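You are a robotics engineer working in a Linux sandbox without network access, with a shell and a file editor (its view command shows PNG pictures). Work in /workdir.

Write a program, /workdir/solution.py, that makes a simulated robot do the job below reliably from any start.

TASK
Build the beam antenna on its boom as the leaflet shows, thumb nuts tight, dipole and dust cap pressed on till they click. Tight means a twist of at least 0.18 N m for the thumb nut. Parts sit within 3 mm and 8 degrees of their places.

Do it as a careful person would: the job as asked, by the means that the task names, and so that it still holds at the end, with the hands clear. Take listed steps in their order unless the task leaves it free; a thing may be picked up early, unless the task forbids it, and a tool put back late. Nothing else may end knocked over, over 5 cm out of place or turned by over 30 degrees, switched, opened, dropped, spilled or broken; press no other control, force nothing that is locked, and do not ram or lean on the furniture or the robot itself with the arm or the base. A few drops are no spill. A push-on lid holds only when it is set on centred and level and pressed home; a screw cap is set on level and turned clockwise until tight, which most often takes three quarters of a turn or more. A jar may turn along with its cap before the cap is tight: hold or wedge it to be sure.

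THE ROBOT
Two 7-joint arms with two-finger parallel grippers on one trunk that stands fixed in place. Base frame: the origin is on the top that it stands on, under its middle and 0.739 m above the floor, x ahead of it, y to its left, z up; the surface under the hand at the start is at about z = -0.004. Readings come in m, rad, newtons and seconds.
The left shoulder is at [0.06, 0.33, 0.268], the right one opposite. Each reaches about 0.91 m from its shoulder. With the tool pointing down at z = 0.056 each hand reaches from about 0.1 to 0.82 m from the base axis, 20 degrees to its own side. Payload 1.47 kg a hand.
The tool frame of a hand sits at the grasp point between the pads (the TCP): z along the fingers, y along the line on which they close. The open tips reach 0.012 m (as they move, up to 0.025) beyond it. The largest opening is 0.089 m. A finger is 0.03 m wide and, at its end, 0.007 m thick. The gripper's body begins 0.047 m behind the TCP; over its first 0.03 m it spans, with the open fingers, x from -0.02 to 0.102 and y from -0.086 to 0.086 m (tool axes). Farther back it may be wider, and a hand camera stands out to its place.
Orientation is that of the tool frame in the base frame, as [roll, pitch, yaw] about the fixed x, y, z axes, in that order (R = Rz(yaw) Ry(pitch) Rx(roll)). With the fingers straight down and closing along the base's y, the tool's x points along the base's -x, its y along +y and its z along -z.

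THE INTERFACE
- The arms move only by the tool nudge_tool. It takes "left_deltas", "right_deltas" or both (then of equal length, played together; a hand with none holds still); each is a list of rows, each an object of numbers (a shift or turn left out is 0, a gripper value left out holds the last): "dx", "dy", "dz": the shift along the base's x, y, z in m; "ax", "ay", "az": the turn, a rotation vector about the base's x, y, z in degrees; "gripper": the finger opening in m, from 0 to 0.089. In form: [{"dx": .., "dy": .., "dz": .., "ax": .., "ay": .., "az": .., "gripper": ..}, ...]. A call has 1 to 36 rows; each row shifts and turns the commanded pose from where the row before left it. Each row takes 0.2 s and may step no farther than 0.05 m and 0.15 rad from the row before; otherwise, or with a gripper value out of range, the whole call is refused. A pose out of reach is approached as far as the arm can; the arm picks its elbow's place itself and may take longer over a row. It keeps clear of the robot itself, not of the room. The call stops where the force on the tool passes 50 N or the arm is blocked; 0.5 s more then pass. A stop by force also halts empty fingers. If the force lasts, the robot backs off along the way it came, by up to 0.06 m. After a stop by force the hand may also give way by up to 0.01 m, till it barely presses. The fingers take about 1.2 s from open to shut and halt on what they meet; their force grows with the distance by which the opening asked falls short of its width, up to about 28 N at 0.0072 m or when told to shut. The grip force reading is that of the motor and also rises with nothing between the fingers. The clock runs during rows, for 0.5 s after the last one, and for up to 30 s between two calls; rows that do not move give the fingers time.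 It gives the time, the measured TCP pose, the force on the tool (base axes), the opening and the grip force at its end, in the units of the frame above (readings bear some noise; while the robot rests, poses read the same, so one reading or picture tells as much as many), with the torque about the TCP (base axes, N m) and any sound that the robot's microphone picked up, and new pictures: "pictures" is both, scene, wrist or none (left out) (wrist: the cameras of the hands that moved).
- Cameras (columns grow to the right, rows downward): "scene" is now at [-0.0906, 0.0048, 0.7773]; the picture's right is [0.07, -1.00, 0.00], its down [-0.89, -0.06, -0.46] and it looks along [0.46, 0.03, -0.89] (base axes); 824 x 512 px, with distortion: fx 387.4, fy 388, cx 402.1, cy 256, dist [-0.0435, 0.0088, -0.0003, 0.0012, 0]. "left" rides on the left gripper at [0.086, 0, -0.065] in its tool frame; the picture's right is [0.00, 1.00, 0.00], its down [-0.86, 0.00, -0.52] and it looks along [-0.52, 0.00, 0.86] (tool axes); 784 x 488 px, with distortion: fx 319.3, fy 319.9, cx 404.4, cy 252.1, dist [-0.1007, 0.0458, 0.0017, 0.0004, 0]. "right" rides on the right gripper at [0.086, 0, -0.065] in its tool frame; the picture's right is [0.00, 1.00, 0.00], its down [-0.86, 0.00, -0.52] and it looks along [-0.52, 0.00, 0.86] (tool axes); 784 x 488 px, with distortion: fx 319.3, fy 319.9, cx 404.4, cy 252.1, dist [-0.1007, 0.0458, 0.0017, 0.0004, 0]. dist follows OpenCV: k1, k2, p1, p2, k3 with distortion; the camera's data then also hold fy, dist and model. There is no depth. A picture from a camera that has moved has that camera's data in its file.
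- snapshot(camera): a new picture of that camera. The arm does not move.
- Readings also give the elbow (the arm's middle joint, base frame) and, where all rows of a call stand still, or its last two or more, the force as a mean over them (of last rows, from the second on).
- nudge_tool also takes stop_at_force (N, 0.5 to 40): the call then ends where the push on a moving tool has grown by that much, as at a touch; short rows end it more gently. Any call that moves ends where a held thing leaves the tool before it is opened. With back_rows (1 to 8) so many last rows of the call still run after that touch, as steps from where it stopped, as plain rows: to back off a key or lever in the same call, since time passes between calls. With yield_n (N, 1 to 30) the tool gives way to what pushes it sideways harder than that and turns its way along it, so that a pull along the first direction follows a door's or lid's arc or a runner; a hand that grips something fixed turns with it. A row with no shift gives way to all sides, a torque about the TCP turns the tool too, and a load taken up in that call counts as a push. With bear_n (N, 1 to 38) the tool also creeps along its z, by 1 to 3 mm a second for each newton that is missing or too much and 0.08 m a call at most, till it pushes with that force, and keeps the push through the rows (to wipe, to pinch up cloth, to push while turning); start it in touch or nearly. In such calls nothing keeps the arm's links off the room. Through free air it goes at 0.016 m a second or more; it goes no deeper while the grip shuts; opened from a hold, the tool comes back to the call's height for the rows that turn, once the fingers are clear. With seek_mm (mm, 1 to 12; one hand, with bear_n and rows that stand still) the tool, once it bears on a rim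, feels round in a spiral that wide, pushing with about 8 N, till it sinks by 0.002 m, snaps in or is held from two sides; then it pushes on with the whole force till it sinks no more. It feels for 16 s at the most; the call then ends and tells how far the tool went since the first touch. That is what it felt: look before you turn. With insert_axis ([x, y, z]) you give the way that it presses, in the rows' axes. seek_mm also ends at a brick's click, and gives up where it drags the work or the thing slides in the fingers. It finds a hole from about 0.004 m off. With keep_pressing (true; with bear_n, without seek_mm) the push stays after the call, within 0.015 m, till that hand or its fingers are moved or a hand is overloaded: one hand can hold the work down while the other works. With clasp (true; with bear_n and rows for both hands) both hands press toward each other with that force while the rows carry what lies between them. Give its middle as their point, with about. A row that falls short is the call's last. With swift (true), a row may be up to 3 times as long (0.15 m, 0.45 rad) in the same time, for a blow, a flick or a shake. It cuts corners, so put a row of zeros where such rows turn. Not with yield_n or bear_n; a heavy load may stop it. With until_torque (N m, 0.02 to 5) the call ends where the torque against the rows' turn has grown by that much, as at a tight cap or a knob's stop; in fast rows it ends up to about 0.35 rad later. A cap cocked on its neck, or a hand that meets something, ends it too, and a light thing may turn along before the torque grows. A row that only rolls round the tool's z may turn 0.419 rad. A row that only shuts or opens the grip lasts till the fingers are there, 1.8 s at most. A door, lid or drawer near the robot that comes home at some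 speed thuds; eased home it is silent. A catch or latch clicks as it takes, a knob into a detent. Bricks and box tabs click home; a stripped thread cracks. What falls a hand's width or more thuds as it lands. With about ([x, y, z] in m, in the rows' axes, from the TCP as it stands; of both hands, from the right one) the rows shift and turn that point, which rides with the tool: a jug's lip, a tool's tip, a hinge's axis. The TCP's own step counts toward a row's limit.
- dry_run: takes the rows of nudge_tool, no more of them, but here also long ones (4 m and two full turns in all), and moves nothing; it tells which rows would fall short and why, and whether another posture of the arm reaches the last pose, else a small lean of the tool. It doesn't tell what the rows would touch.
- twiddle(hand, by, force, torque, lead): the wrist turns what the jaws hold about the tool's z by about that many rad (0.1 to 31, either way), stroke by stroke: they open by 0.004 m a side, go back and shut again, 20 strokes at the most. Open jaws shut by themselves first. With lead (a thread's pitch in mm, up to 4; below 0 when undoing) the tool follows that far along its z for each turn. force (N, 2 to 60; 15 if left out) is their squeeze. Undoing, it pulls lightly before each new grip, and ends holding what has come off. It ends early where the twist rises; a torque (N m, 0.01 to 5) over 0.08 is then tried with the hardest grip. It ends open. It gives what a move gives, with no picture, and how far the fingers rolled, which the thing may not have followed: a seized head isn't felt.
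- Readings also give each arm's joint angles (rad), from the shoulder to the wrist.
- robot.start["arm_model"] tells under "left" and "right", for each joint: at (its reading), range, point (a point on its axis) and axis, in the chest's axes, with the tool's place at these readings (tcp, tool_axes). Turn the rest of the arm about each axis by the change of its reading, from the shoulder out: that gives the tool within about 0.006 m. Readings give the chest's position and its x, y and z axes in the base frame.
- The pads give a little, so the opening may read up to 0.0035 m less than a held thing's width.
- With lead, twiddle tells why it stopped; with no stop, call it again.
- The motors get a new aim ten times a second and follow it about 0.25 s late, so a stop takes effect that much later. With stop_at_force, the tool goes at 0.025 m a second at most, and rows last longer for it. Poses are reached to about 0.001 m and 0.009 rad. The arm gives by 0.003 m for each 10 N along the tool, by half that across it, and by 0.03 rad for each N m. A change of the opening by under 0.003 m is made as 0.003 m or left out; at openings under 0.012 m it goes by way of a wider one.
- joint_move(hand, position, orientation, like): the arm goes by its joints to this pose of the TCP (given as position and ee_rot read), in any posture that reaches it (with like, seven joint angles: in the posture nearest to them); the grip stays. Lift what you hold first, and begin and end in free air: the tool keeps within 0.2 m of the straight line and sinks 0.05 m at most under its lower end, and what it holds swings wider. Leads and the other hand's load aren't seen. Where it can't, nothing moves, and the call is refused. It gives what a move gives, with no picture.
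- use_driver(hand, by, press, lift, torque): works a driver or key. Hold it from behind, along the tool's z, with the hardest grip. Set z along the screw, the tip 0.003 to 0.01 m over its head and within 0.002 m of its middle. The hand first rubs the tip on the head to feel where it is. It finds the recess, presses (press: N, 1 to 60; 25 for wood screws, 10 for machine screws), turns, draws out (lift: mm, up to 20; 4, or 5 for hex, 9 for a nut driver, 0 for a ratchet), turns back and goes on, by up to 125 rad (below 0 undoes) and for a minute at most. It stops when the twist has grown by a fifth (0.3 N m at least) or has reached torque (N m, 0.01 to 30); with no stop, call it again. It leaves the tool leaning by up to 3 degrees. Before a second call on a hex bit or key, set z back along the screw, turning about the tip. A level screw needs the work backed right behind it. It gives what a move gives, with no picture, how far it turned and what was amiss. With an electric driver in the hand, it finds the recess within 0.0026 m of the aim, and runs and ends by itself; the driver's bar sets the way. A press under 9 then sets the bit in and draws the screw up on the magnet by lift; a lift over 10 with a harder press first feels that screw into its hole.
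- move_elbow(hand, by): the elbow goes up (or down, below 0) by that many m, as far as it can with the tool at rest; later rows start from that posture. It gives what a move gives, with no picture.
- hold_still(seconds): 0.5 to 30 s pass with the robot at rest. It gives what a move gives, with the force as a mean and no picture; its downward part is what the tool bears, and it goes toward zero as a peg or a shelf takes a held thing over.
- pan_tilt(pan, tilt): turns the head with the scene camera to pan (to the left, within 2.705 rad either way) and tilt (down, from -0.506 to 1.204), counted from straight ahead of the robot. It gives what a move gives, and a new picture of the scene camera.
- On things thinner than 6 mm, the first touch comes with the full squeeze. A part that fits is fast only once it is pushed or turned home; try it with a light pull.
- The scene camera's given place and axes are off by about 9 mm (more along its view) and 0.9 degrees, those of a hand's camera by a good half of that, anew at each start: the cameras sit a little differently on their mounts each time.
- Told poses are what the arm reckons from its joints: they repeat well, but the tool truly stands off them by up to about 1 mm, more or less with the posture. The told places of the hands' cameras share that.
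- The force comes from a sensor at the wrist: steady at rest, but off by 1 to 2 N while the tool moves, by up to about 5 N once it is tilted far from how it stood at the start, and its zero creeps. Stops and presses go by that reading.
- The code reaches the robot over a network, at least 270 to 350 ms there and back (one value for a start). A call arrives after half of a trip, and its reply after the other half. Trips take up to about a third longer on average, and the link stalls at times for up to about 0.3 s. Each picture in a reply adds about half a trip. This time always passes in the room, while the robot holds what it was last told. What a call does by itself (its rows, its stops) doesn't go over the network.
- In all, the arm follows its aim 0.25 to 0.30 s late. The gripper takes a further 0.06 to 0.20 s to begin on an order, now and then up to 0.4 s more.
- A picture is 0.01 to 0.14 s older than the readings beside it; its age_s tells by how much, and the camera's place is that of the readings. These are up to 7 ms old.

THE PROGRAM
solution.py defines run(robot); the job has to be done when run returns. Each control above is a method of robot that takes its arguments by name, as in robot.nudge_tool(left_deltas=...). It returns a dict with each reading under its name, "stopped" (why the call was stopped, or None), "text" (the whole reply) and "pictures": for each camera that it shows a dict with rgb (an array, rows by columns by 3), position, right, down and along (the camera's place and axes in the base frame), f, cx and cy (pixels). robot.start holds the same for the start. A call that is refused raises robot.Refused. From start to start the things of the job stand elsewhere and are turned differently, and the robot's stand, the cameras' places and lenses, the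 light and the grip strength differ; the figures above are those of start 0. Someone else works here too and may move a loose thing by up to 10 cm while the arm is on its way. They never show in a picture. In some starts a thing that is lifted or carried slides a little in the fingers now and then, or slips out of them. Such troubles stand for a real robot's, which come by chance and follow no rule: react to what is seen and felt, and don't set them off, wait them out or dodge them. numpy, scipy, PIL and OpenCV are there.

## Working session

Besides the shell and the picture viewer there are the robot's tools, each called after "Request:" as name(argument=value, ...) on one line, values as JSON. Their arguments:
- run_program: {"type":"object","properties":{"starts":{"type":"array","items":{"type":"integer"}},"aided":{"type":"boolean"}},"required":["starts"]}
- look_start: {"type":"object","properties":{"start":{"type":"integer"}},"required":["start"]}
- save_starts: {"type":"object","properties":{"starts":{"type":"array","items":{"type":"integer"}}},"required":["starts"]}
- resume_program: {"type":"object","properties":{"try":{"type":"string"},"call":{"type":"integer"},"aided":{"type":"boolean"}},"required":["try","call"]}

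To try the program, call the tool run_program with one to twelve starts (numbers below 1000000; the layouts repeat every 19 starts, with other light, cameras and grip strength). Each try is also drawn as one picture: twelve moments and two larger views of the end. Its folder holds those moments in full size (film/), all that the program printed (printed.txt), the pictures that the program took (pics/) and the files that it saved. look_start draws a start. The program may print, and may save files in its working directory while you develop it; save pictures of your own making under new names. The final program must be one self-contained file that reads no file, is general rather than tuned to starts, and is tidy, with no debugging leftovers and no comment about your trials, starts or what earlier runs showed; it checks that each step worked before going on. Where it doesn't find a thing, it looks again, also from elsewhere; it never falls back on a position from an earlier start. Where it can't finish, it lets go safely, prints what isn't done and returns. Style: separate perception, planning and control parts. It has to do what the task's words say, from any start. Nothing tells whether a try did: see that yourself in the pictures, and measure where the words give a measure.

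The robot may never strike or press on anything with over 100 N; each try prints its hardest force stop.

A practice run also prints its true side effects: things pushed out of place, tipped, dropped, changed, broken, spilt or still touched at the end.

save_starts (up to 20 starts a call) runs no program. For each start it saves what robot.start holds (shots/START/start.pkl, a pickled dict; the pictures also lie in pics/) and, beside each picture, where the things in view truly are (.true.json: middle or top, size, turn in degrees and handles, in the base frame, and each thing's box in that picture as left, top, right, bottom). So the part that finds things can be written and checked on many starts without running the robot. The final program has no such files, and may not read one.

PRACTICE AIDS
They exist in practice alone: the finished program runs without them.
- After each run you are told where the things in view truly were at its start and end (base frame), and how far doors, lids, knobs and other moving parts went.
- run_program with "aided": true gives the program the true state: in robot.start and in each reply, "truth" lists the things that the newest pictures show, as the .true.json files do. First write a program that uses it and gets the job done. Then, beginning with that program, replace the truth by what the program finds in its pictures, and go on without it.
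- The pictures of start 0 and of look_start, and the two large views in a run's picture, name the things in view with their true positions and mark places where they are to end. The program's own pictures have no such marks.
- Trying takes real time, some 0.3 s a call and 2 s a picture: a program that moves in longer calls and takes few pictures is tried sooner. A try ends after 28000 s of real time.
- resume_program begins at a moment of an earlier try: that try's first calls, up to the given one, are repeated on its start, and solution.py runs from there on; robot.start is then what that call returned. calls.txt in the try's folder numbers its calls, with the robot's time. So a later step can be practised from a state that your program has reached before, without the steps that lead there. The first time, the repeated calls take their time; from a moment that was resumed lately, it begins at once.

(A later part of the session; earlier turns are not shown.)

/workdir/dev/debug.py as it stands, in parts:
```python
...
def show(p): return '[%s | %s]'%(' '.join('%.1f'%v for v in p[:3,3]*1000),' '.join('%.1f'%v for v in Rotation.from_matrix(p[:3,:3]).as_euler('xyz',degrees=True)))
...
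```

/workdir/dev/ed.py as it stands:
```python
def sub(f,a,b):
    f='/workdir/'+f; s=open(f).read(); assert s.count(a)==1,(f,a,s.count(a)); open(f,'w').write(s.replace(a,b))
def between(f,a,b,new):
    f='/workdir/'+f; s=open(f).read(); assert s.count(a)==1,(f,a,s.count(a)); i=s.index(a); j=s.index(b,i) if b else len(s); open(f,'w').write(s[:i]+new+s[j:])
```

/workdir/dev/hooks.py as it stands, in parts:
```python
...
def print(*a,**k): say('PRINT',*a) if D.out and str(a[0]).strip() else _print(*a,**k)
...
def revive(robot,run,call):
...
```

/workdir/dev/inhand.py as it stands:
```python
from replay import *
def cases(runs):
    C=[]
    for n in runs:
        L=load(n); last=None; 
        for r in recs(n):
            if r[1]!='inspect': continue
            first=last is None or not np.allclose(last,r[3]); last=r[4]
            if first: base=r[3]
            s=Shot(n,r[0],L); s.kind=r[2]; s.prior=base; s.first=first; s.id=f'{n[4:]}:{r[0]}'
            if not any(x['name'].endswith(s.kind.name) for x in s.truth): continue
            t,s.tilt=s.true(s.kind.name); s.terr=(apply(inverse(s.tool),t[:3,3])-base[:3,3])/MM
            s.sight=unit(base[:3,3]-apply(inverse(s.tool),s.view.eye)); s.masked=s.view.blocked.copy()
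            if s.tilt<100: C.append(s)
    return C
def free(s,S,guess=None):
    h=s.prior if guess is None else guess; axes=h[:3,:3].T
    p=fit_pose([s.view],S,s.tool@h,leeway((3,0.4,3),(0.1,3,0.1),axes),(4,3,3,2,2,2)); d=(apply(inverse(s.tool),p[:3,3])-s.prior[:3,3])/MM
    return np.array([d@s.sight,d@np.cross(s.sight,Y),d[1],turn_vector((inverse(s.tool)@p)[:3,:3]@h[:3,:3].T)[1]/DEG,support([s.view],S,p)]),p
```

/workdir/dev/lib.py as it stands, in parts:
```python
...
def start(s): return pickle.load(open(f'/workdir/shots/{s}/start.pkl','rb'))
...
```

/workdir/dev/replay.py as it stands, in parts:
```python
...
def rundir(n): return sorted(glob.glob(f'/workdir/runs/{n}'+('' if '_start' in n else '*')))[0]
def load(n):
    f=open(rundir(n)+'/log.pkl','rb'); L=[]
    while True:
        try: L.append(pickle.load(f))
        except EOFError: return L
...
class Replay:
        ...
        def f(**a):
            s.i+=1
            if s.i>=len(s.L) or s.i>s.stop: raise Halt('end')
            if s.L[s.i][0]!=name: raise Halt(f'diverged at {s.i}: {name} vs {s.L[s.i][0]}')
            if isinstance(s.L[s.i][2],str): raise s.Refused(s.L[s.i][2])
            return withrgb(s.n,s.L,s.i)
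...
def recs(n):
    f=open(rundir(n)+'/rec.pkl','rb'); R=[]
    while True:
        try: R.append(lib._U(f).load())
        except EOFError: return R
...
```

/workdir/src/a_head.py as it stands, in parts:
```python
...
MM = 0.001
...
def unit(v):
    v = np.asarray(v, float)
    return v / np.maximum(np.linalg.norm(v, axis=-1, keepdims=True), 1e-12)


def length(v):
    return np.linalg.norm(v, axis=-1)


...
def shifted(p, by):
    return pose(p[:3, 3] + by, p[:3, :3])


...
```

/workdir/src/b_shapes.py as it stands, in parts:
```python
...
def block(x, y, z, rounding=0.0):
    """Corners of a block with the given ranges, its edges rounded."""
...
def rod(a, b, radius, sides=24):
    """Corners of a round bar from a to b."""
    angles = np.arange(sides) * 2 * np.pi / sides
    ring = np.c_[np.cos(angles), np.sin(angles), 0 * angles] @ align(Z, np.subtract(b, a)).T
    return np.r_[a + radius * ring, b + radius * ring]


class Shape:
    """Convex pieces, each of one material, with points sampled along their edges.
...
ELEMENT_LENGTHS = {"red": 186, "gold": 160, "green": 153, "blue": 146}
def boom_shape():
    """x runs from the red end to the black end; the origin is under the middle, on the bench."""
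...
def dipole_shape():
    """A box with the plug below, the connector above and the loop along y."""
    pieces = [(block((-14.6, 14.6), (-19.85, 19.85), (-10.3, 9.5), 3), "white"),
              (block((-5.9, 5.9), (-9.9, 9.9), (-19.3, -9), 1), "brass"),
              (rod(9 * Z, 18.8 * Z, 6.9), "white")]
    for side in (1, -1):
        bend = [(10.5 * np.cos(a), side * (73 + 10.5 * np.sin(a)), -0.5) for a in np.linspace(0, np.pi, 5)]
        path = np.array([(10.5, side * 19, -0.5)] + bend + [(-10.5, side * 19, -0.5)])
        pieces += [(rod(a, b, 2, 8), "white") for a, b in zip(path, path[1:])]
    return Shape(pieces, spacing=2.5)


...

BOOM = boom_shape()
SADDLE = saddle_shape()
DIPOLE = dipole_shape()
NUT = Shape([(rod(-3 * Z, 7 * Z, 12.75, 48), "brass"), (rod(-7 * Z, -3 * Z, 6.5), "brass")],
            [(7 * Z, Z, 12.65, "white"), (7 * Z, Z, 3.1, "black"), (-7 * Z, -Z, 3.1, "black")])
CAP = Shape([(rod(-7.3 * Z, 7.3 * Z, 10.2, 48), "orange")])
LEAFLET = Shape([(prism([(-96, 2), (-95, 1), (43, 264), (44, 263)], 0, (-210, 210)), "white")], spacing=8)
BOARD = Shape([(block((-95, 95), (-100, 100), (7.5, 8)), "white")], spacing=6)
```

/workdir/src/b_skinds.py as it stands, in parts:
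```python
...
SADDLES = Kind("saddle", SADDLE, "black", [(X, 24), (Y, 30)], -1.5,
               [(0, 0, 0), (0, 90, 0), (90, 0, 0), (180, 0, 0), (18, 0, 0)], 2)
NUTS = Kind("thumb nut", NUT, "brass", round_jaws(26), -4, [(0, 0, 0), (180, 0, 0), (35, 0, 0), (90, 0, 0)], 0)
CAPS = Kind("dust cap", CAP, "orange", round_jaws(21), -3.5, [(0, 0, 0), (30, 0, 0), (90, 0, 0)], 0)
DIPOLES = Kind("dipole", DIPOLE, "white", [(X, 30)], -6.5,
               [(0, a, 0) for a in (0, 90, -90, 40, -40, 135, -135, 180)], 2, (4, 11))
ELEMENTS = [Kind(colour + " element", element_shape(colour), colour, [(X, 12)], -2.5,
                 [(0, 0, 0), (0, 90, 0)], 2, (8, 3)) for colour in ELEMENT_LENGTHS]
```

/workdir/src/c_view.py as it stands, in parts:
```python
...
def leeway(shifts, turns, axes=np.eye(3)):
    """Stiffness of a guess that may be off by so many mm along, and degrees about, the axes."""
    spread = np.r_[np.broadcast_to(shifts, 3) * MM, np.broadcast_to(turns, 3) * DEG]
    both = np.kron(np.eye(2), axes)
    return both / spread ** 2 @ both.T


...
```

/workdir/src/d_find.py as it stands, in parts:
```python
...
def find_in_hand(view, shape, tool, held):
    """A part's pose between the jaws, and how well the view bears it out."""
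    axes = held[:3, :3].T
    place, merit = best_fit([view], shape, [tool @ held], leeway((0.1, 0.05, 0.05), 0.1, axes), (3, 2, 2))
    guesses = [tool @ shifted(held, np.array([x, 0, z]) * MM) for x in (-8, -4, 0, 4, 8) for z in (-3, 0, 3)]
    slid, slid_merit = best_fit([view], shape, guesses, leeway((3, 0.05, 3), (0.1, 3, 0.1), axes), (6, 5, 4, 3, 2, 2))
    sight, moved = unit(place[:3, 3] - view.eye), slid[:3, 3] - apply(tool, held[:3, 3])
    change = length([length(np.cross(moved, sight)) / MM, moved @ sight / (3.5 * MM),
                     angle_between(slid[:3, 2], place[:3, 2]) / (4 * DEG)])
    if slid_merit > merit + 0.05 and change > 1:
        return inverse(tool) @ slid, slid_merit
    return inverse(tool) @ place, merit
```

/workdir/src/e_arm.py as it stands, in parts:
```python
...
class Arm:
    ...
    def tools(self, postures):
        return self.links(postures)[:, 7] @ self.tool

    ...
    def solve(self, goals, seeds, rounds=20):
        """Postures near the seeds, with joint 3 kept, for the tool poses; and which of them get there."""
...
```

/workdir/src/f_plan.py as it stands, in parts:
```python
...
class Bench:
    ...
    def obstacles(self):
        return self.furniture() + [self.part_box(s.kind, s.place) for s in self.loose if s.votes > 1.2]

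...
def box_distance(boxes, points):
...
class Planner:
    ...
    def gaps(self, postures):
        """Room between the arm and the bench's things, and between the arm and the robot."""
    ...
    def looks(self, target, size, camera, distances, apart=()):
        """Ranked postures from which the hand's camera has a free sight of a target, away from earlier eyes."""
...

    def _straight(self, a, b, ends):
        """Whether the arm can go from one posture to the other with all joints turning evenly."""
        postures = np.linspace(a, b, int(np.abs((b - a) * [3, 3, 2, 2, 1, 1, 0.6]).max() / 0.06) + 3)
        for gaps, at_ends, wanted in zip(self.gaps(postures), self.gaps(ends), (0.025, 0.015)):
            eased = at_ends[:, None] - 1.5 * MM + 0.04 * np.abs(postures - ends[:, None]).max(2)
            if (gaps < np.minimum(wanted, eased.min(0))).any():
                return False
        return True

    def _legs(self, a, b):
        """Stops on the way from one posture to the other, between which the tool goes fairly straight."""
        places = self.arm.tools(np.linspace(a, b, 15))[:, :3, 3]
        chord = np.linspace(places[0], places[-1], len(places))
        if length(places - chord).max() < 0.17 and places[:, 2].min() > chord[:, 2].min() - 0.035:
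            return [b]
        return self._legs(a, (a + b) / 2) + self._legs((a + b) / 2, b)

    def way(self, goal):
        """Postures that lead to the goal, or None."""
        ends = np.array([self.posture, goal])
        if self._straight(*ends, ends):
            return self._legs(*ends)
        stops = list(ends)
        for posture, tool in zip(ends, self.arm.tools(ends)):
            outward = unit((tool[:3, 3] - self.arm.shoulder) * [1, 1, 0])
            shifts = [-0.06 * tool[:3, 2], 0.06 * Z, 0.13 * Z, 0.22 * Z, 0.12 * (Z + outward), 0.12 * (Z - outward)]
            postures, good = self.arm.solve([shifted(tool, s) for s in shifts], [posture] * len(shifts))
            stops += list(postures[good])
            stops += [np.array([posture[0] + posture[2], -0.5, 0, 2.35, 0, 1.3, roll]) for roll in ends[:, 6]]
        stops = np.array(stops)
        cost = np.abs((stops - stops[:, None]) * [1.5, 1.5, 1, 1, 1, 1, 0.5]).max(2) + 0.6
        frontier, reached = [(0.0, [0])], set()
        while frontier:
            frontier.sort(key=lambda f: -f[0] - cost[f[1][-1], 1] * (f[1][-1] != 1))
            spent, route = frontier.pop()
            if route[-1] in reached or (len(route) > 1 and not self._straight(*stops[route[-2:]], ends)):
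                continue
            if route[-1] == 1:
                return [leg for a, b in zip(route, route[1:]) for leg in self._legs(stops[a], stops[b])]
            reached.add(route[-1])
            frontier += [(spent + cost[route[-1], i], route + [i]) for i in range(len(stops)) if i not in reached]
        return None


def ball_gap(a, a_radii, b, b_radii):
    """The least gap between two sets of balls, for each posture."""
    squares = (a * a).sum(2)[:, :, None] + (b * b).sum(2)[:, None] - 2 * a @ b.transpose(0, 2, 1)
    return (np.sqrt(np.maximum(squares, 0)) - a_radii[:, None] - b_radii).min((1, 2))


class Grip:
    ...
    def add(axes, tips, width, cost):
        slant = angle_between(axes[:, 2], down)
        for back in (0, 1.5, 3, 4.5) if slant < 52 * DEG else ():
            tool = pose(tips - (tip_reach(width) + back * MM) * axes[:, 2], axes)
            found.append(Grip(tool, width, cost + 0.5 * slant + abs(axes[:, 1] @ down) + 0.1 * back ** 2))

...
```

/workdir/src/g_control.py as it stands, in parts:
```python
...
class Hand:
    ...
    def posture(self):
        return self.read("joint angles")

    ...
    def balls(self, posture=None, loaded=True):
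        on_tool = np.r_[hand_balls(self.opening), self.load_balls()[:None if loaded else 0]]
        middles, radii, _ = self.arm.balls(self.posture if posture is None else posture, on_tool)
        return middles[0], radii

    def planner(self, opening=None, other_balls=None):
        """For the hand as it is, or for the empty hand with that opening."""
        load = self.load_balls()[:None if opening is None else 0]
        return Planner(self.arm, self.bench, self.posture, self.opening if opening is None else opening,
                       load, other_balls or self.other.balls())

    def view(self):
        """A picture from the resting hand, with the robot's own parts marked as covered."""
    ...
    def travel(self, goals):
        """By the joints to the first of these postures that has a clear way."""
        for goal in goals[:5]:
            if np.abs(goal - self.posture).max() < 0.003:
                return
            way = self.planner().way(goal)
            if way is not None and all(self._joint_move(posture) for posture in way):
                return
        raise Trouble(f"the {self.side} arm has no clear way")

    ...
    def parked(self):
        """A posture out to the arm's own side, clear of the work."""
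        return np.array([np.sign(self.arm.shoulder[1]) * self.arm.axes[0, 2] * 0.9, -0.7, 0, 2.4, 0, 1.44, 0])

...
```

```bash
cd /workdir && python - <<'E'
import sys; sys.path.insert(0,'dev')
from ed import *
between('src/b_shapes.py','''    pieces = [(block((-14.6, 14.6)''','BOOM = boom_shape()','''    pieces = [(block((-14.85, 14.85), (-20, 20), (-10.7, 9), 2.9), "white"),
              (block((-5.9, 5.9), (-9.9, 9.9), (-19.3, -9), 1), "brass"),
              (rod(8.9 * Z, 19 * Z, 6.9), None)]
    for side in (1, -1):
        bend = [(10.5 * np.cos(a), side * (72.4 + 10.5 * np.sin(a)), -0.2) for a in np.linspace(0, np.pi, 5)]
        path = np.array([(10.5, side * 19, -0.2)] + bend + [(-10.5, side * 19, -0.2)])
        pieces += [(rod(a, b, 1.8, 8), "white") for a, b in zip(path, path[1:])]
    return Shape(pieces, [(19.1 * Z, Z, 6, "white")], spacing=2.5)


def element_shape(colour):
    half = ELEMENT_LENGTHS[colour] / 2 - 0.2
    return Shape([(block((-5.75, 5.75), (-half, half), (-4, 4)), colour)],
                 [(4 * side * Z, side * Z, -3.55, colour) for side in (1, -1)], spacing=2, top_only=True)


def nut_shape():
    """A wheel with a collar below."""
    return Shape([(rod(-2.5 * Z, 7.1 * Z, 12.5, 48), "brass"), (rod(-6.8 * Z, -2.5 * Z, 6.4), "brass")],
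                 [(7.1 * Z, Z, 12.4, "white"), (-2.5 * Z, -Z, 12.4, "white"),
                  (7.1 * Z, Z, 3.4, "black"), (-6.8 * Z, -Z, 3.4, "black")])


''')
between('src/b_shapes.py','NUT = Shape(','LEAFLET = ','''NUT = nut_shape()
CAP = Shape([(rod(-6.8 * Z, 6.8 * Z, 10.35, 48), "orange")])
''')
sub('src/d_find.py','leeway((0.1, 0.05, 0.05), 0.1, axes)','leeway(0.1, 0.1, axes)')
sub('src/d_find.py','leeway((3, 0.05, 3), (0.1, 3, 0.1), axes)','leeway((3, 0.1, 3), (0.1, 3, 0.1), axes)')
E
cat > dev/t_hand.py <<'E'
import sys; sys.path.insert(0,'/workdir/dev')
from inhand import *
C=cases(sys.argv[1:]); rng=np.random.default_rng(0)
for Ks in [[NUTS],[CAPS],[SADDLES],[DIPOLES],ELEMENTS]:
  for op in (0,1):
    E0=[];E1=[];M=[]
    for s in [s for s in C if s.kind in Ks and length(s.terr)<1.8 and abs(s.prior[1,2])<.5][:16]:
        s.view.blocked=s.masked*(1-op)
        h,m=find_in_hand(s.view,s.kind.shape,s.tool,s.prior); E0.append((h-s.prior)[0,3]/MM); M.append(m)
        a=rng.uniform(0,6.28); g=shifted(s.prior,rng.uniform(2,3.5)*MM*np.array([np.cos(a),0,np.sin(a)]))
        h,m=find_in_hand(s.view,s.kind.shape,s.tool,g); E1.append((h-s.prior)[0,3]/MM)
    print(Ks[0].name,op,'%.2f %.2f'%(np.mean(M),min(M)),np.round(E0,1),'\n      ',np.round(E1,1))
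E
time python dev/t_hand.py 017_start11 017_start12 017_start16 017_start9
```

```text
thumb nut 0 0.63 0.22 [-2.4  0.1  0.2  0.1 -0.   0.2  0.   0.1  0.2  0.1 -0.1 -0.2  0.1 -0.2 -0.1 -0.1] 
       [-0.9  0.2  0.8  0.7  0.8  0.7 -1.5 -0.1  2.   1.3  0.7  0.  -0.5 -1.9 -0.9  0.8]
thumb nut 1 0.62 0.25 [-2.3  0.1  0.2  0.1 -0.   0.2  0.1  0.1  0.1  0.1 -0.1 -0.2  0.1 -0.2 -0.1 -0.1] 
       [-3.1 -1.6  0.2  0.1  0.3 -0.1 -1.3 -0.6  0.2  0.4  1.3 -0.6 -1.  -0.2 -1.8 -0.4]
dust cap 0 0.81 0.58 [-0.  -0.1 -0.1 -0.  -0.1  0.1  0.1  0.1 -0.1  0.1  0.  -0.1 -0.1  0.1 -0.   0.1] 
       [-0.4 -0.9 -1.5 -0.9 -0.1  0.2 -0.1  0.1 -0.1 -0.1 -0.2 -0.1 -0.2 -0.1 -0.1 -0.7]
dust cap 1 0.47 0.35 [-0.  -0.1 -0.1 -0.  -0.1  0.1  0.1  0.1 -0.1  0.1  0.  -0.1 -0.1  0.1 -0.   0.1] 
       [-0.3 -0.5 -0.7 -0.9 -0.8 -0.2 -0.5  0.1 -0.6  0.1  1.8  1.1 -1.6  0.  -0.8 -0.5]
saddle 0 0.70 0.49 [-0.1 -0.1  0.1  0.1 -0.   0.1  0.1  0.1  0.   0.1  0.1  0.1  0.2  0.1  0.1 -0.1] 
       [0.5 0.7 0.9 0.8 1.2 0.7 1.7 1.4 0.2 0.8 0.7 1.  0.9 1.2 1.9 1.3]
saddle 1 0.64 0.45 [-0.1 -0.1  0.1  0.1 -0.   0.1  0.1  0.1  0.   0.1  0.1  0.1  0.2  0.2  0.1 -0.1] 
       [-1.9  0.1  0.4  0.8  2.   0.4  1.2  2.3  0.6  0.5  1.6  1.   1.3  1.4  0.5  0.1]
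dipole 0 0.61 0.50 [ 0.1  0.1 -0.2 -0.2] 
       [ 0.9  1.  -0.4 -0.3]
dipole 1 0.58 0.48 [ 0.2  0.2 -0.2 -0.2] 
       [-1.1  1.  -0.2 -0.1]
red element 0 0.78 0.63 [-0.   0.  -0.   0.  -0.  -0.  -0.   0.   0.  -0.1  0.  -0.   0.7  0.   0.  -0.1] 
       [ 0.4  0.4  0.9  0.4  1.8  0.1  1.8  0.6  1.9 -0.1  0.4  0.6  0.7  0.5  0.7  0.2]
red element 1 0.78 0.69 [-0.   0.  -0.   0.  -0.  -0.  -0.   0.   0.  -0.1  0.  -0.   0.   0.   0.  -0.1] 
       [ 0.4  0.4  0.8  0.2  0.4 -1.9  0.6 -0.6  1.5 -0.1  0.7  0.7  0.6  0.3  0.7  0. ]
real	0m33.704s
user	0m29.728s
sys	0m0.537s
```

```bash
cd /workdir && cat > /tmp/a.py <<'E'
import sys; sys.path.insert(0,'/workdir/dev')
from replay import *
def at(n,call):
    L=load(n); st=max(int(f.split('state')[-1][:-4]) for f in glob.glob(rundir(n)+'/state*.pkl') if int(f.split('state')[-1][:-4])<=call)
    R=Replay(n,10**9); R.i=call
    for l in L[1:call+1]:
        if not isinstance(l[2],str): R.start.update({k:v for k,v in l[2].items() if k!='pictures'})
    return revive(R,os.path.basename(rundir(n)),st)
E
sed -n '3,$p' /tmp/a.py >> dev/replay.py
cat > /tmp/a.py <<'E'
import sys; sys.path.insert(0,'/workdir/dev')
from replay import *
j=at('017_start16',685); h=j.hands[1]
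print([(s.kind.name,s.place[:3,3].round(3),round(s.votes,1)) for s in j.scout.bench.loose])
P=h.planner(); print(h.posture,P.gaps(h.posture[None]), show(h.pose))
s=max([s for s in j.scout.bench.loose if s.kind is NUTS],key=lambda s:s.votes)
G=P.looks(s.place[:3,3],0.025,h.camera,(0.17,0.21,0.26))
for g in G[:3]: print(g,P.gaps(g[None]),P.way(g))
for dz in (0,2,5,10,20,40): q,_=h.arm.solve([shifted(h.pose,dz*MM*Z)],[h.posture]); print(dz,np.array(P.gaps(q)).ravel()*1000)
for n,c in (('017_start11',823),('017_start9',736)):
  j=at(n,c); h=j.hands[0]; P=h.planner(); print(h.posture,j.hands[1].posture, show(h.pose),show(j.hands[1].pose))
  for dz in (0,2,5,10,20,40): q,_=h.arm.solve([shifted(h.pose,dz*MM*Z)],[h.posture]); print(dz,np.array(P.gaps(q)).ravel()*1000)
E
python /tmp/a.py; cat src/e_arm.py
```

```text
[('saddle', array([ 0.14, -0.29,  0.01]), 3.0), ('thumb nut', array([0.03, 0.28, 0.01]), 0.6), ('thumb nut', array([0.09, 0.28, 0.01]), 1.0), ('thumb nut', array([ 0.03, -0.28,  0.01]), 1.0), ('dipole', array([-0.01,  0.32,  0.02]), 0.2), ('dipole', array([0.47, 0.22, 0.02]), 3.0), ('saddle', array([0.35, 0.08, 0.01]), 1.0), ('saddle', array([0.59, 0.15, 0.01]), 2.0), ('saddle', array([ 0.67, -0.  ,  0.01]), 0.2), ('saddle', array([0.68, 0.04, 0.01]), 0.6), ('thumb nut', array([0.09, 0.38, 0.01]), 0.3), ('dipole', array([0.03, 0.24, 0.02]), 0.7), ('thumb nut', array([0.12, 0.33, 0.01]), 0.2), ('saddle', array([0.14, 0.35, 0.01]), 0.2), ('dipole', array([-0.02, -0.32,  0.02]), 0.8), ('saddle', array([ 0.3 , -0.14,  0.01]), 0.2), ('thumb nut', array([ 0.09, -0.38,  0.01]), 1.0), ('thumb nut', array([ 0.48, -0.32,  0.01]), 3.0), ('thumb nut', array([ 0.03, -0.38,  0.01]), 0.5), ('dust cap', array([ 0.38, -0.41,  0.01]), 3.0), ('saddle', array([ 0.38, -0.1 ,  0.01]), 0.7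), ('thumb nut', array([ 0.12, -0.33,  0.01]), 0.1), ('saddle', array([ 0.38, -0.26,  0.01]), 1.0), ('saddle', array([ 0.09, -0.02,  0.01]), 0.1), ('saddle', array([ 0.19, -0.6 ,  0.01]), 1.0), ('dipole', array([0.11, 0.28, 0.02]), 0.1), ('thumb nut', array([0.45, 0.39, 0.01]), 0.5), ('dipole', array([0.28, 0.12, 0.02]), 0.0), ('dipole', array([0.18, 0.19, 0.02]), 0.1), ('dipole', array([0.53, 0.44, 0.02]), 0.2), ('thumb nut', array([0.43, 0.3 , 0.01]), 0.1), ('thumb nut', array([0.51, 0.2 , 0.01]), 0.2), ('thumb nut', array([ 0.09, -0.28,  0.01]), 0.2), ('dipole', array([-0.03, -0.21,  0.02]), 0.0), ('dipole', array([ 0.18, -0.36,  0.02]), 0.3), ('dipole', array([ 0.29, -0.45,  0.02]), 1.1), ('dipole', array([ 0.35, -0.31,  0.02]), 0.1)]
[ 0.16 -0.48  0.6   2.63  0.34  0.94  1.3 ] (array([0.05]), array([0.11])) [292.9 -98.9 161.3 | -179.7 0.1 -45.1]
[-0.02  0.04  0.    2.47  0.14  0.6  -1.18] (array([0.02]), array([0.15])) None
[-0.06  0.01  0.    2.52  0.3   0.56  1.79] (array([0.02]), array([0.14])) None
[-0.07  0.14  0.    2.3   0.2   0.8   0.83] (array([0.02]), array([0.17])) None
0 [ 53.69 106.03]
2 [ 55.47 106.57]
5 [ 58.17 107.4 ]
10 [ 62.73 108.81]
20 [ 72.01 111.72]
40 [ 91.01 117.93]
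[ 1.07 -0.3   0.02  2.86  0.09  0.51 -0.56] [-0.9  -0.7  -0.    2.4  -0.    1.44  1.5 ] [201.0 53.0 80.1 | -179.8 -5.1 -90.0] [232.3 -547.5 312.1 | -179.9 -0.1 -137.3]
0 [14.63 94.84]
2 [14.71 95.08]
5 [15.24 95.45]
10 [15.48 96.11]
20 [17.22 97.59]
40 [ 21.34 101.15]
[ 1.02 -0.2   0.05  2.77  0.01  0.57 -0.26] [-0.89 -0.7  -0.    2.4  -0.    1.44  1.48] [213.7 48.8 72.9 | -179.8 0.0 -75.8] [232.9 -547.8 312.3 | 180.0 0.0 -135.9]
0 [ 11.87 108.81]
2 [ 13.87 109.02]
5 [ 16.87 109.35]
10 [ 21.87 109.94]
20 [ 31.87 111.25]
40 [ 51.87 114.41]


# ======================================================================
# Planning
# ======================================================================

def chain(a, b, radius, count):
    """Balls (x, y, z, radius in mm) in a row from a to b."""
    return [[*p, radius] for p in np.linspace(a, b, count)]


# Balls that fill each link of the right arm with all joints at zero, from its shoulder.
LINK_BALLS = (
    chain((0, 0, -245), (0, 0, 0), 48, 10),
    chain((0, 30, 0), (0, 90, 0), 52, 3),
    chain((0, 90, 45), (0, 75, 125), 42, 3) + chain((0, 35, 130), (0, 0, 150), 48, 2),
    chain((0, 0, 195), (52, 0, 293), 47, 4),
    chain((52, -45, 293), (52, -85, 293), 46, 2) + chain((35, -80, 335), (-25, -55, 410), 38, 3)
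    + chain((-25, -10, 420), (-25, 0, 460), 42, 2),
    chain((-25, 0, 490), (-25, 0, 545), 40, 3) + chain((-25, 40, 570), (-25, 65, 635), 36, 3),
    chain((-25, 5, 635), (-101, 0, 625), 44, 3) + chain((-101, 0, 660), (-101, 0, 720), 41, 3),
)


def hand_balls(opening):
    """Balls that fill the gripper, in the tool's axes; the fingers' come last."""
    half, tip = opening / MM / 2, tip_reach(opening) / MM
    balls = chain((0, -14, -122), (0, 14, -122), 38, 2) + chain((0, -24, -95), (0, 24, -95), 30, 3)
    balls += chain((0, -30, -68), (0, 30, -68), 22, 3) + chain((-48, 0, -112), (-48, 0, -92), 20, 2)
    balls += [[91, 0, -73, 20], [65, 0, -90, 12], [45, 0, -102, 12]]
    for side in (1, -1):
        balls += [[0, side * (half + 28), tip - 72, 14], [0, side * (half + 13), tip - 55, 18],
                  [0, side * (half / 2 + 42), tip / 2 - 85, 12]]
    for side in (1, -1):
        balls += chain((0, side * (half + 7), tip - 14), (0, side * (half + 7), tip - 36), 7, 3)
        for back in (3.5, 15, 30):
            balls += chain((-12, side * (half + 3.5), tip - back), (12, side * (half + 3.5), tip - back), 3.5, 3)
    return np.array(balls) * MM


FINGER_BALLS = 24


class Arm:
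    """Kinematics of one arm, for many postures at once."""

    def __init__(self, model, chest):
        self.axes = unit(model["axis"])
        self.points = np.array(model["point"]) + chest
        self.tool = pose(np.array(model["tcp"]) + chest, turn(turn_vector(np.array(model["tool_axes"]).T)))
        self.low, self.high = np.array(model["range"]).T
        links = self.links(-np.array(model["at"]))[0]
        self.points = np.array([apply(link, p) for link, p in zip(links, self.points)])
        self.axes = np.array([link[:3, :3] @ a for link, a in zip(links, self.axes)])
        self.tool = links[7] @ self.tool
        self.shoulder = self.points[0]

    def links(self, postures):
        """How the base and the seven links have moved from the zero posture."""
        postures = np.atleast_2d(postures)
        moves = np.tile(np.eye(4), (len(postures), 8, 1, 1))
        turns = turn((postures[..., None] * self.axes).reshape(-1, 3)).reshape(-1, 7, 3, 3)
        moves[:, 1:, :3, :3] = turns
        moves[:, 1:, :3, 3] = self.points - np.einsum("njab,jb->nja", turns, self.points)
        for i in range(2, 8):
            moves[:, i] = moves[:, i - 1] @ moves[:, i]
        return moves

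    def tools(self, postures):
        return self.links(postures)[:, 7] @ self.tool

    def balls(self, postures, on_tool):
        """Middles, radii and link numbers of the arm's balls and of those that ride on the tool."""
        links = self.links(postures)
        frames = [links[:, i] @ pose(self.shoulder) for i in range(7)] + [links[:, 7] @ self.tool]
        mirror = np.array([1, -np.sign(self.shoulder[1]), 1, 1])
        groups = [mirror * group * MM for group in LINK_BALLS] + [on_tool]
        middles = [g[:, :3] @ f[:, :3, :3].transpose(0, 2, 1) + f[:, None, :3, 3] for f, g in zip(frames, groups)]
        return (np.concatenate(middles, 1), np.concatenate(groups)[:, 3],
                np.repeat(np.arange(8), [len(g) for g in groups]))

    def solve(self, goals, seeds, rounds=20):
        """Postures near the seeds, with joint 3 kept, for the tool poses; and which of them get there."""
        postures, free = np.array(seeds, float, ndmin=2), [0, 1, 3, 4, 5, 6]
        goals = np.broadcast_to(goals, (len(postures), 4, 4))
        for _ in range(rounds):
            links = self.links(postures)
            tools = links[:, 7] @ self.tool
            twist = turn_vector(goals[:, :3, :3] @ tools[:, :3, :3].transpose(0, 2, 1))
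            error = np.c_[goals[:, :3, 3] - tools[:, :3, 3], 0.3 * twist]
            axes = np.einsum("njab,jb->nja", links[:, :7, :3, :3], self.axes)
            points = np.einsum("njab,jb->nja", links[:, :7, :3, :3], self.points) + links[:, :7, :3, 3]
            slopes = np.concatenate([np.cross(axes, tools[:, None, :3, 3] - points), 0.3 * axes], 2)[:, free]
            step = np.linalg.solve(slopes @ slopes.transpose(0, 2, 1) + 2e-5 * np.eye(6), slopes @ error[..., None])[..., 0]
            postures[:, free] += step / np.maximum(1, np.abs(step).max(1, keepdims=True) / 0.6)
        middle = (self.low + self.high) / 2
        postures = middle + wrap(postures - middle)
        return postures, (length(error) < 0.3 * MM) & (self.room(postures) > 0.02)

    def room(self, postures):
        """How far the joints are from their ends."""
        return np.minimum(postures - self.low, self.high - postures).min(-1)

    def reach(self, goals, swivels):
        """Elbow-up postures for the tool poses, with joint 3 at the swivels."""
        wrists = goals[:, :3, 3] - 0.2 * goals[:, :3, 2] - self.shoulder
        seeds = np.tile([0, 0, 0, 2.3, 0, 0.85, 0], (len(goals), 1))
        seeds[:, 0] = heading(wrists.T) * self.axes[0, 2] - swivels
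        seeds[:, 2] = swivels
        seen = np.einsum("nab,na->nb", self.tools(seeds)[:, :3, :3], goals[:, :3, 0])
        seeds[:, 6] = heading(seen.T) * (self.axes[6] @ self.tool[:3, 2])
        return self.solve(goals, seeds)
```

```bash
cd /workdir && python - <<'E'
import sys; sys.path.insert(0,'dev')
from ed import *
between('src/f_plan.py','    def _straight(self','    def _legs','''    def _straight(self, a, b, ends, room):
        """Whether all joints may turn evenly from one posture to the other; near the way's ends less room will do."""
        postures = np.linspace(a, b, int(np.abs((b - a) * [3, 3, 2, 2, 1, 1, 0.6]).max() / 0.06) + 3)
        for gaps, wanted in zip(self.gaps(np.r_[ends, postures]), (room, 0.6 * room)):
            eased = gaps[:2, None] - 1.5 * MM + 1.6 * room * np.abs(postures - ends[:, None]).max(2)
            if (gaps[2:] < np.minimum(wanted, eased.min(0))).any():
                return False
        return True

''')
between('src/f_plan.py','    def way(self','def ball_gap','''    def _stops(self, ends):
        """The ends of a way, and postures above and beside them through which it may lead."""
        stops = list(ends)
        for posture, tool in zip(ends, self.arm.tools(ends)):
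            outward = unit((tool[:3, 3] - self.arm.shoulder) * [1, 1, 0])
            shifts = [-0.06 * tool[:3, 2], 0.06 * Z, 0.13 * Z, 0.22 * Z, 0.12 * (Z + outward), 0.12 * (Z - outward),
                      0.1 * (Z + X), 0.1 * (Z - X)]
            postures, good = self.arm.solve([shifted(tool, s) for s in shifts], [posture] * len(shifts))
            stops += list(postures[good])
            stops += [np.array([posture[0] + posture[2], -0.5, 0, 2.35, 0, 1.3, roll]) for roll in ends[:, 6]]
        stops += [np.array([0, lift, 0, 1.8 - lift, 0, 1.3, roll]) for lift in (-0.3, -0.8) for roll in ends[:, 6]]
        return np.array(stops)

    def _route(self, stops, room):
        """The numbers of the stops on the shortest clear route from the first to the second, or None."""
        cost = np.abs((stops - stops[:, None]) * [1.5, 1.5, 1, 1, 1, 1, 0.5]).max(2) + 0.6
        frontier, reached = [(0.0, [0])], set()
        while frontier:
            frontier.sort(key=lambda f: -f[0] - cost[f[1][-1], 1] * (f[1][-1] != 1))
            spent, route = frontier.pop()
            if route[-1] in reached or (len(route) > 1 and not self._straight(*stops[route[-2:]], stops[:2], room)):
                continue
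            if route[-1] == 1:
                return route
            reached.add(route[-1])
            frontier += [(spent + cost[route[-1], i], route + [i]) for i in range(len(stops)) if i not in reached]
        return None

    def way(self, goal, room):
        """Postures that lead to the goal with this much room around the arm, or None."""
        stops = self._stops(np.array([self.posture, goal]))
        route = self._route(stops, room)
        return route and [leg for a, b in zip(route, route[1:]) for leg in self._legs(stops[a], stops[b])]


''')
sub('src/g_control.py','''        for goal in goals[:5]:
''','''        for room, goal in itertools.product((0.025, 0.014, 0.006), goals[:3]):
''')
sub('src/g_control.py','way(goal)','way(goal, room)')
E
cat > /tmp/a.py <<'E'
import sys; sys.path.insert(0,'/workdir/dev')
from replay import *
def why(P,q):
    m,r,l=P.arm.balls(q[None],P.on_tool); O=P.bench.obstacles()
    g=np.array([box_distance([o],m[0])-r-8*MM*(l<7)+9*(l<3) for o in O]); i,k=np.unravel_index(g.argmin(),g.shape); return 'obst %d %s ball %d link %d gap %.1f'%(i,O[i][0][:3,3].round(2),k,l[k],g.min()/MM)
j=at('017_start16',685); h=j.hands[1]
P=h.planner(); print(why(P,h.posture))
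s=max([s for s in j.scout.bench.loose if s.kind is NUTS],key=lambda s:s.votes)
G=P.looks(s.place[:3,3],0.025,h.camera,(0.17,0.21,0.26))
for g in G[:3]:
    t=time.time(); print(g,why(P,g),[(lambda w:w and len(w))(P.way(g,r)) for r in (.025,.014,.006)],time.time()-t)
for q in P._stops(np.array([h.posture,G[0]])): print(q,why(P,q))
for n,c in (('017_start11',823),('017_start9',736)):
  j=at(n,c); h=j.hands[0]
  if c==736: h.kind,h.held=DIPOLES,recs(n)[-1][3]
  P=h.planner(); g=h.parked();print(why(P,h.posture),[(lambda w:w and len(w))(P.way(g,r)) for r in (.025,.014,.006)])
E
python /tmp/a.py; sed -n '3,5p' /tmp/a.py >> dev/replay.py
```

```text
obst 26 [ 0.31 -0.02  0.09] ball 75 link 7 gap 53.6
[-0.02  0.04  0.    2.47  0.14  0.6  -1.18] obst 31 [ 0.51 -0.06  0.13] ball 53 link 7 gap 15.3 [None, None, 2] 2.0858383178710938
[-0.06  0.01  0.    2.52  0.3   0.56  1.79] obst 31 [ 0.51 -0.06  0.13] ball 49 link 7 gap 15.3 [None, 3, 2] 2.0170912742614746
[-0.07  0.14  0.    2.3   0.2   0.8   0.83] obst 31 [ 0.51 -0.06  0.13] ball 50 link 7 gap 15.9 [None, 2, 2] 1.3525943756103516
[ 0.16 -0.48  0.6   2.63  0.34  0.94  1.3 ] obst 26 [ 0.31 -0.02  0.09] ball 75 link 7 gap 53.6
[-0.02  0.04  0.    2.47  0.14  0.6  -1.18] obst 31 [ 0.51 -0.06  0.13] ball 53 link 7 gap 15.3
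[ 0.09 -0.6   0.6   2.51  0.36  1.16  1.25] obst 26 [ 0.31 -0.02  0.09] ball 75 link 7 gap 110.4
[ 0.09 -0.6   0.6   2.51  0.36  1.16  1.25] obst 26 [ 0.31 -0.02  0.09] ball 75 link 7 gap 110.3
[-0.01 -0.66  0.6   2.33  0.37  1.39  1.2 ] obst 7 [-0.1   0.    0.66] ball 28 link 4 gap 114.6
[-0.15 -0.66  0.6   2.05  0.36  1.65  1.17] obst 7 [-0.1   0.    0.66] ball 28 link 4 gap 106.1
[ 0.14 -0.13  0.6   2.    0.08  1.24  1.5 ] obst 31 [ 0.51 -0.06  0.13] ball 51 link 7 gap 134.7
[-0.64 -1.51  0.6   2.53  0.68  2.    0.51] obst 7 [-0.1   0.    0.66] ball 27 link 4 gap 8.2
[-0.06 -0.3   0.6   2.19  0.18  1.19  1.24] obst 31 [ 0.51 -0.06  0.13] ball 51 link 7 gap 89.3
[ 0.19 -0.96  0.6   2.54  0.49  1.47  1.31] obst 7 [-0.1   0.    0.66] ball 32 link 5 gap 58.9
[ 0.77 -0.5   0.    2.35  0.    1.3   1.3 ] obst 31 [ 0.51 -0.06  0.13] ball 51 link 7 gap 169.0
[ 0.77 -0.5   0.    2.35  0.    1.3  -1.18] obst 27 [ 0.29 -0.1   0.09] ball 76 link 7 gap 171.3
[-0.04 -0.1   0.    2.42  0.11  0.79 -1.16] obst 31 [ 0.51 -0.06  0.13] ball 52 link 7 gap -9.9
[-0.02 -0.1   0.    2.41  0.11  0.79 -1.15] obst 31 [ 0.51 -0.06  0.13] ball 52 link 7 gap -9.2
[-0.03 -0.2   0.    2.3   0.09  1.   -1.12] obst 31 [ 0.51 -0.06  0.13] ball 51 link 7 gap 12.3
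[-0.03 -0.25  0.    2.09  0.08  1.26 -1.1 ] obst 0 [ 0.92 -0.18  1.  ] ball 54 link 7 gap 44.7
[-0.02  0.2   0.    1.87  0.09  1.03 -1.11] obst 0 [ 0.92 -0.18  1.  ] ball 54 link 7 gap -71.5
[-0.05 -0.64  0.    2.68  0.09  1.06 -1.13] obst 31 [ 0.51 -0.06  0.13] ball 51 link 7 gap 89.0
[-0.02  0.16  0.    1.98  0.09  0.96 -1.12] obst 0 [ 0.92 -0.18  1.  ] ball 54 link 7 gap -52.3
[-0.04 -0.53  0.    2.66  0.09  0.97 -1.14] obst 31 [ 0.51 -0.06  0.13] ball 51 link 7 gap 62.9
[-0.02 -0.5   0.    2.35  0.    1.3   1.3 ] obst 31 [ 0.51 -0.06  0.13] ball 72 link 7 gap 70.8
[-0.02 -0.5   0.    2.35  0.    1.3  -1.18] obst 31 [ 0.51 -0.06  0.13] ball 65 link 7 gap 85.4
[ 0.  -0.3  0.   2.1  0.   1.3  1.3] obst 31 [ 0.51 -0.06  0.13] ball 75 link 7 gap 47.2
[ 0.   -0.3   0.    2.1   0.    1.3  -1.18] obst 0 [ 0.92 -0.18  1.  ] ball 54 link 7 gap 56.5
[ 0.  -0.8  0.   2.6  0.   1.3  1.3] obst 31 [ 0.51 -0.06  0.13] ball 57 link 7 gap 118.1
[ 0.   -0.8   0.    2.6   0.    1.3  -1.18] obst 31 [ 0.51 -0.06  0.13] ball 65 link 7 gap 127.2
obst 21 [0.35 0.09 0.08] ball 78 link 7 gap 14.5 [None, 2, 2]
obst 36 [0.2  0.1  0.02] ball 89 link 7 gap 8.3 [2, 2, 2]
```

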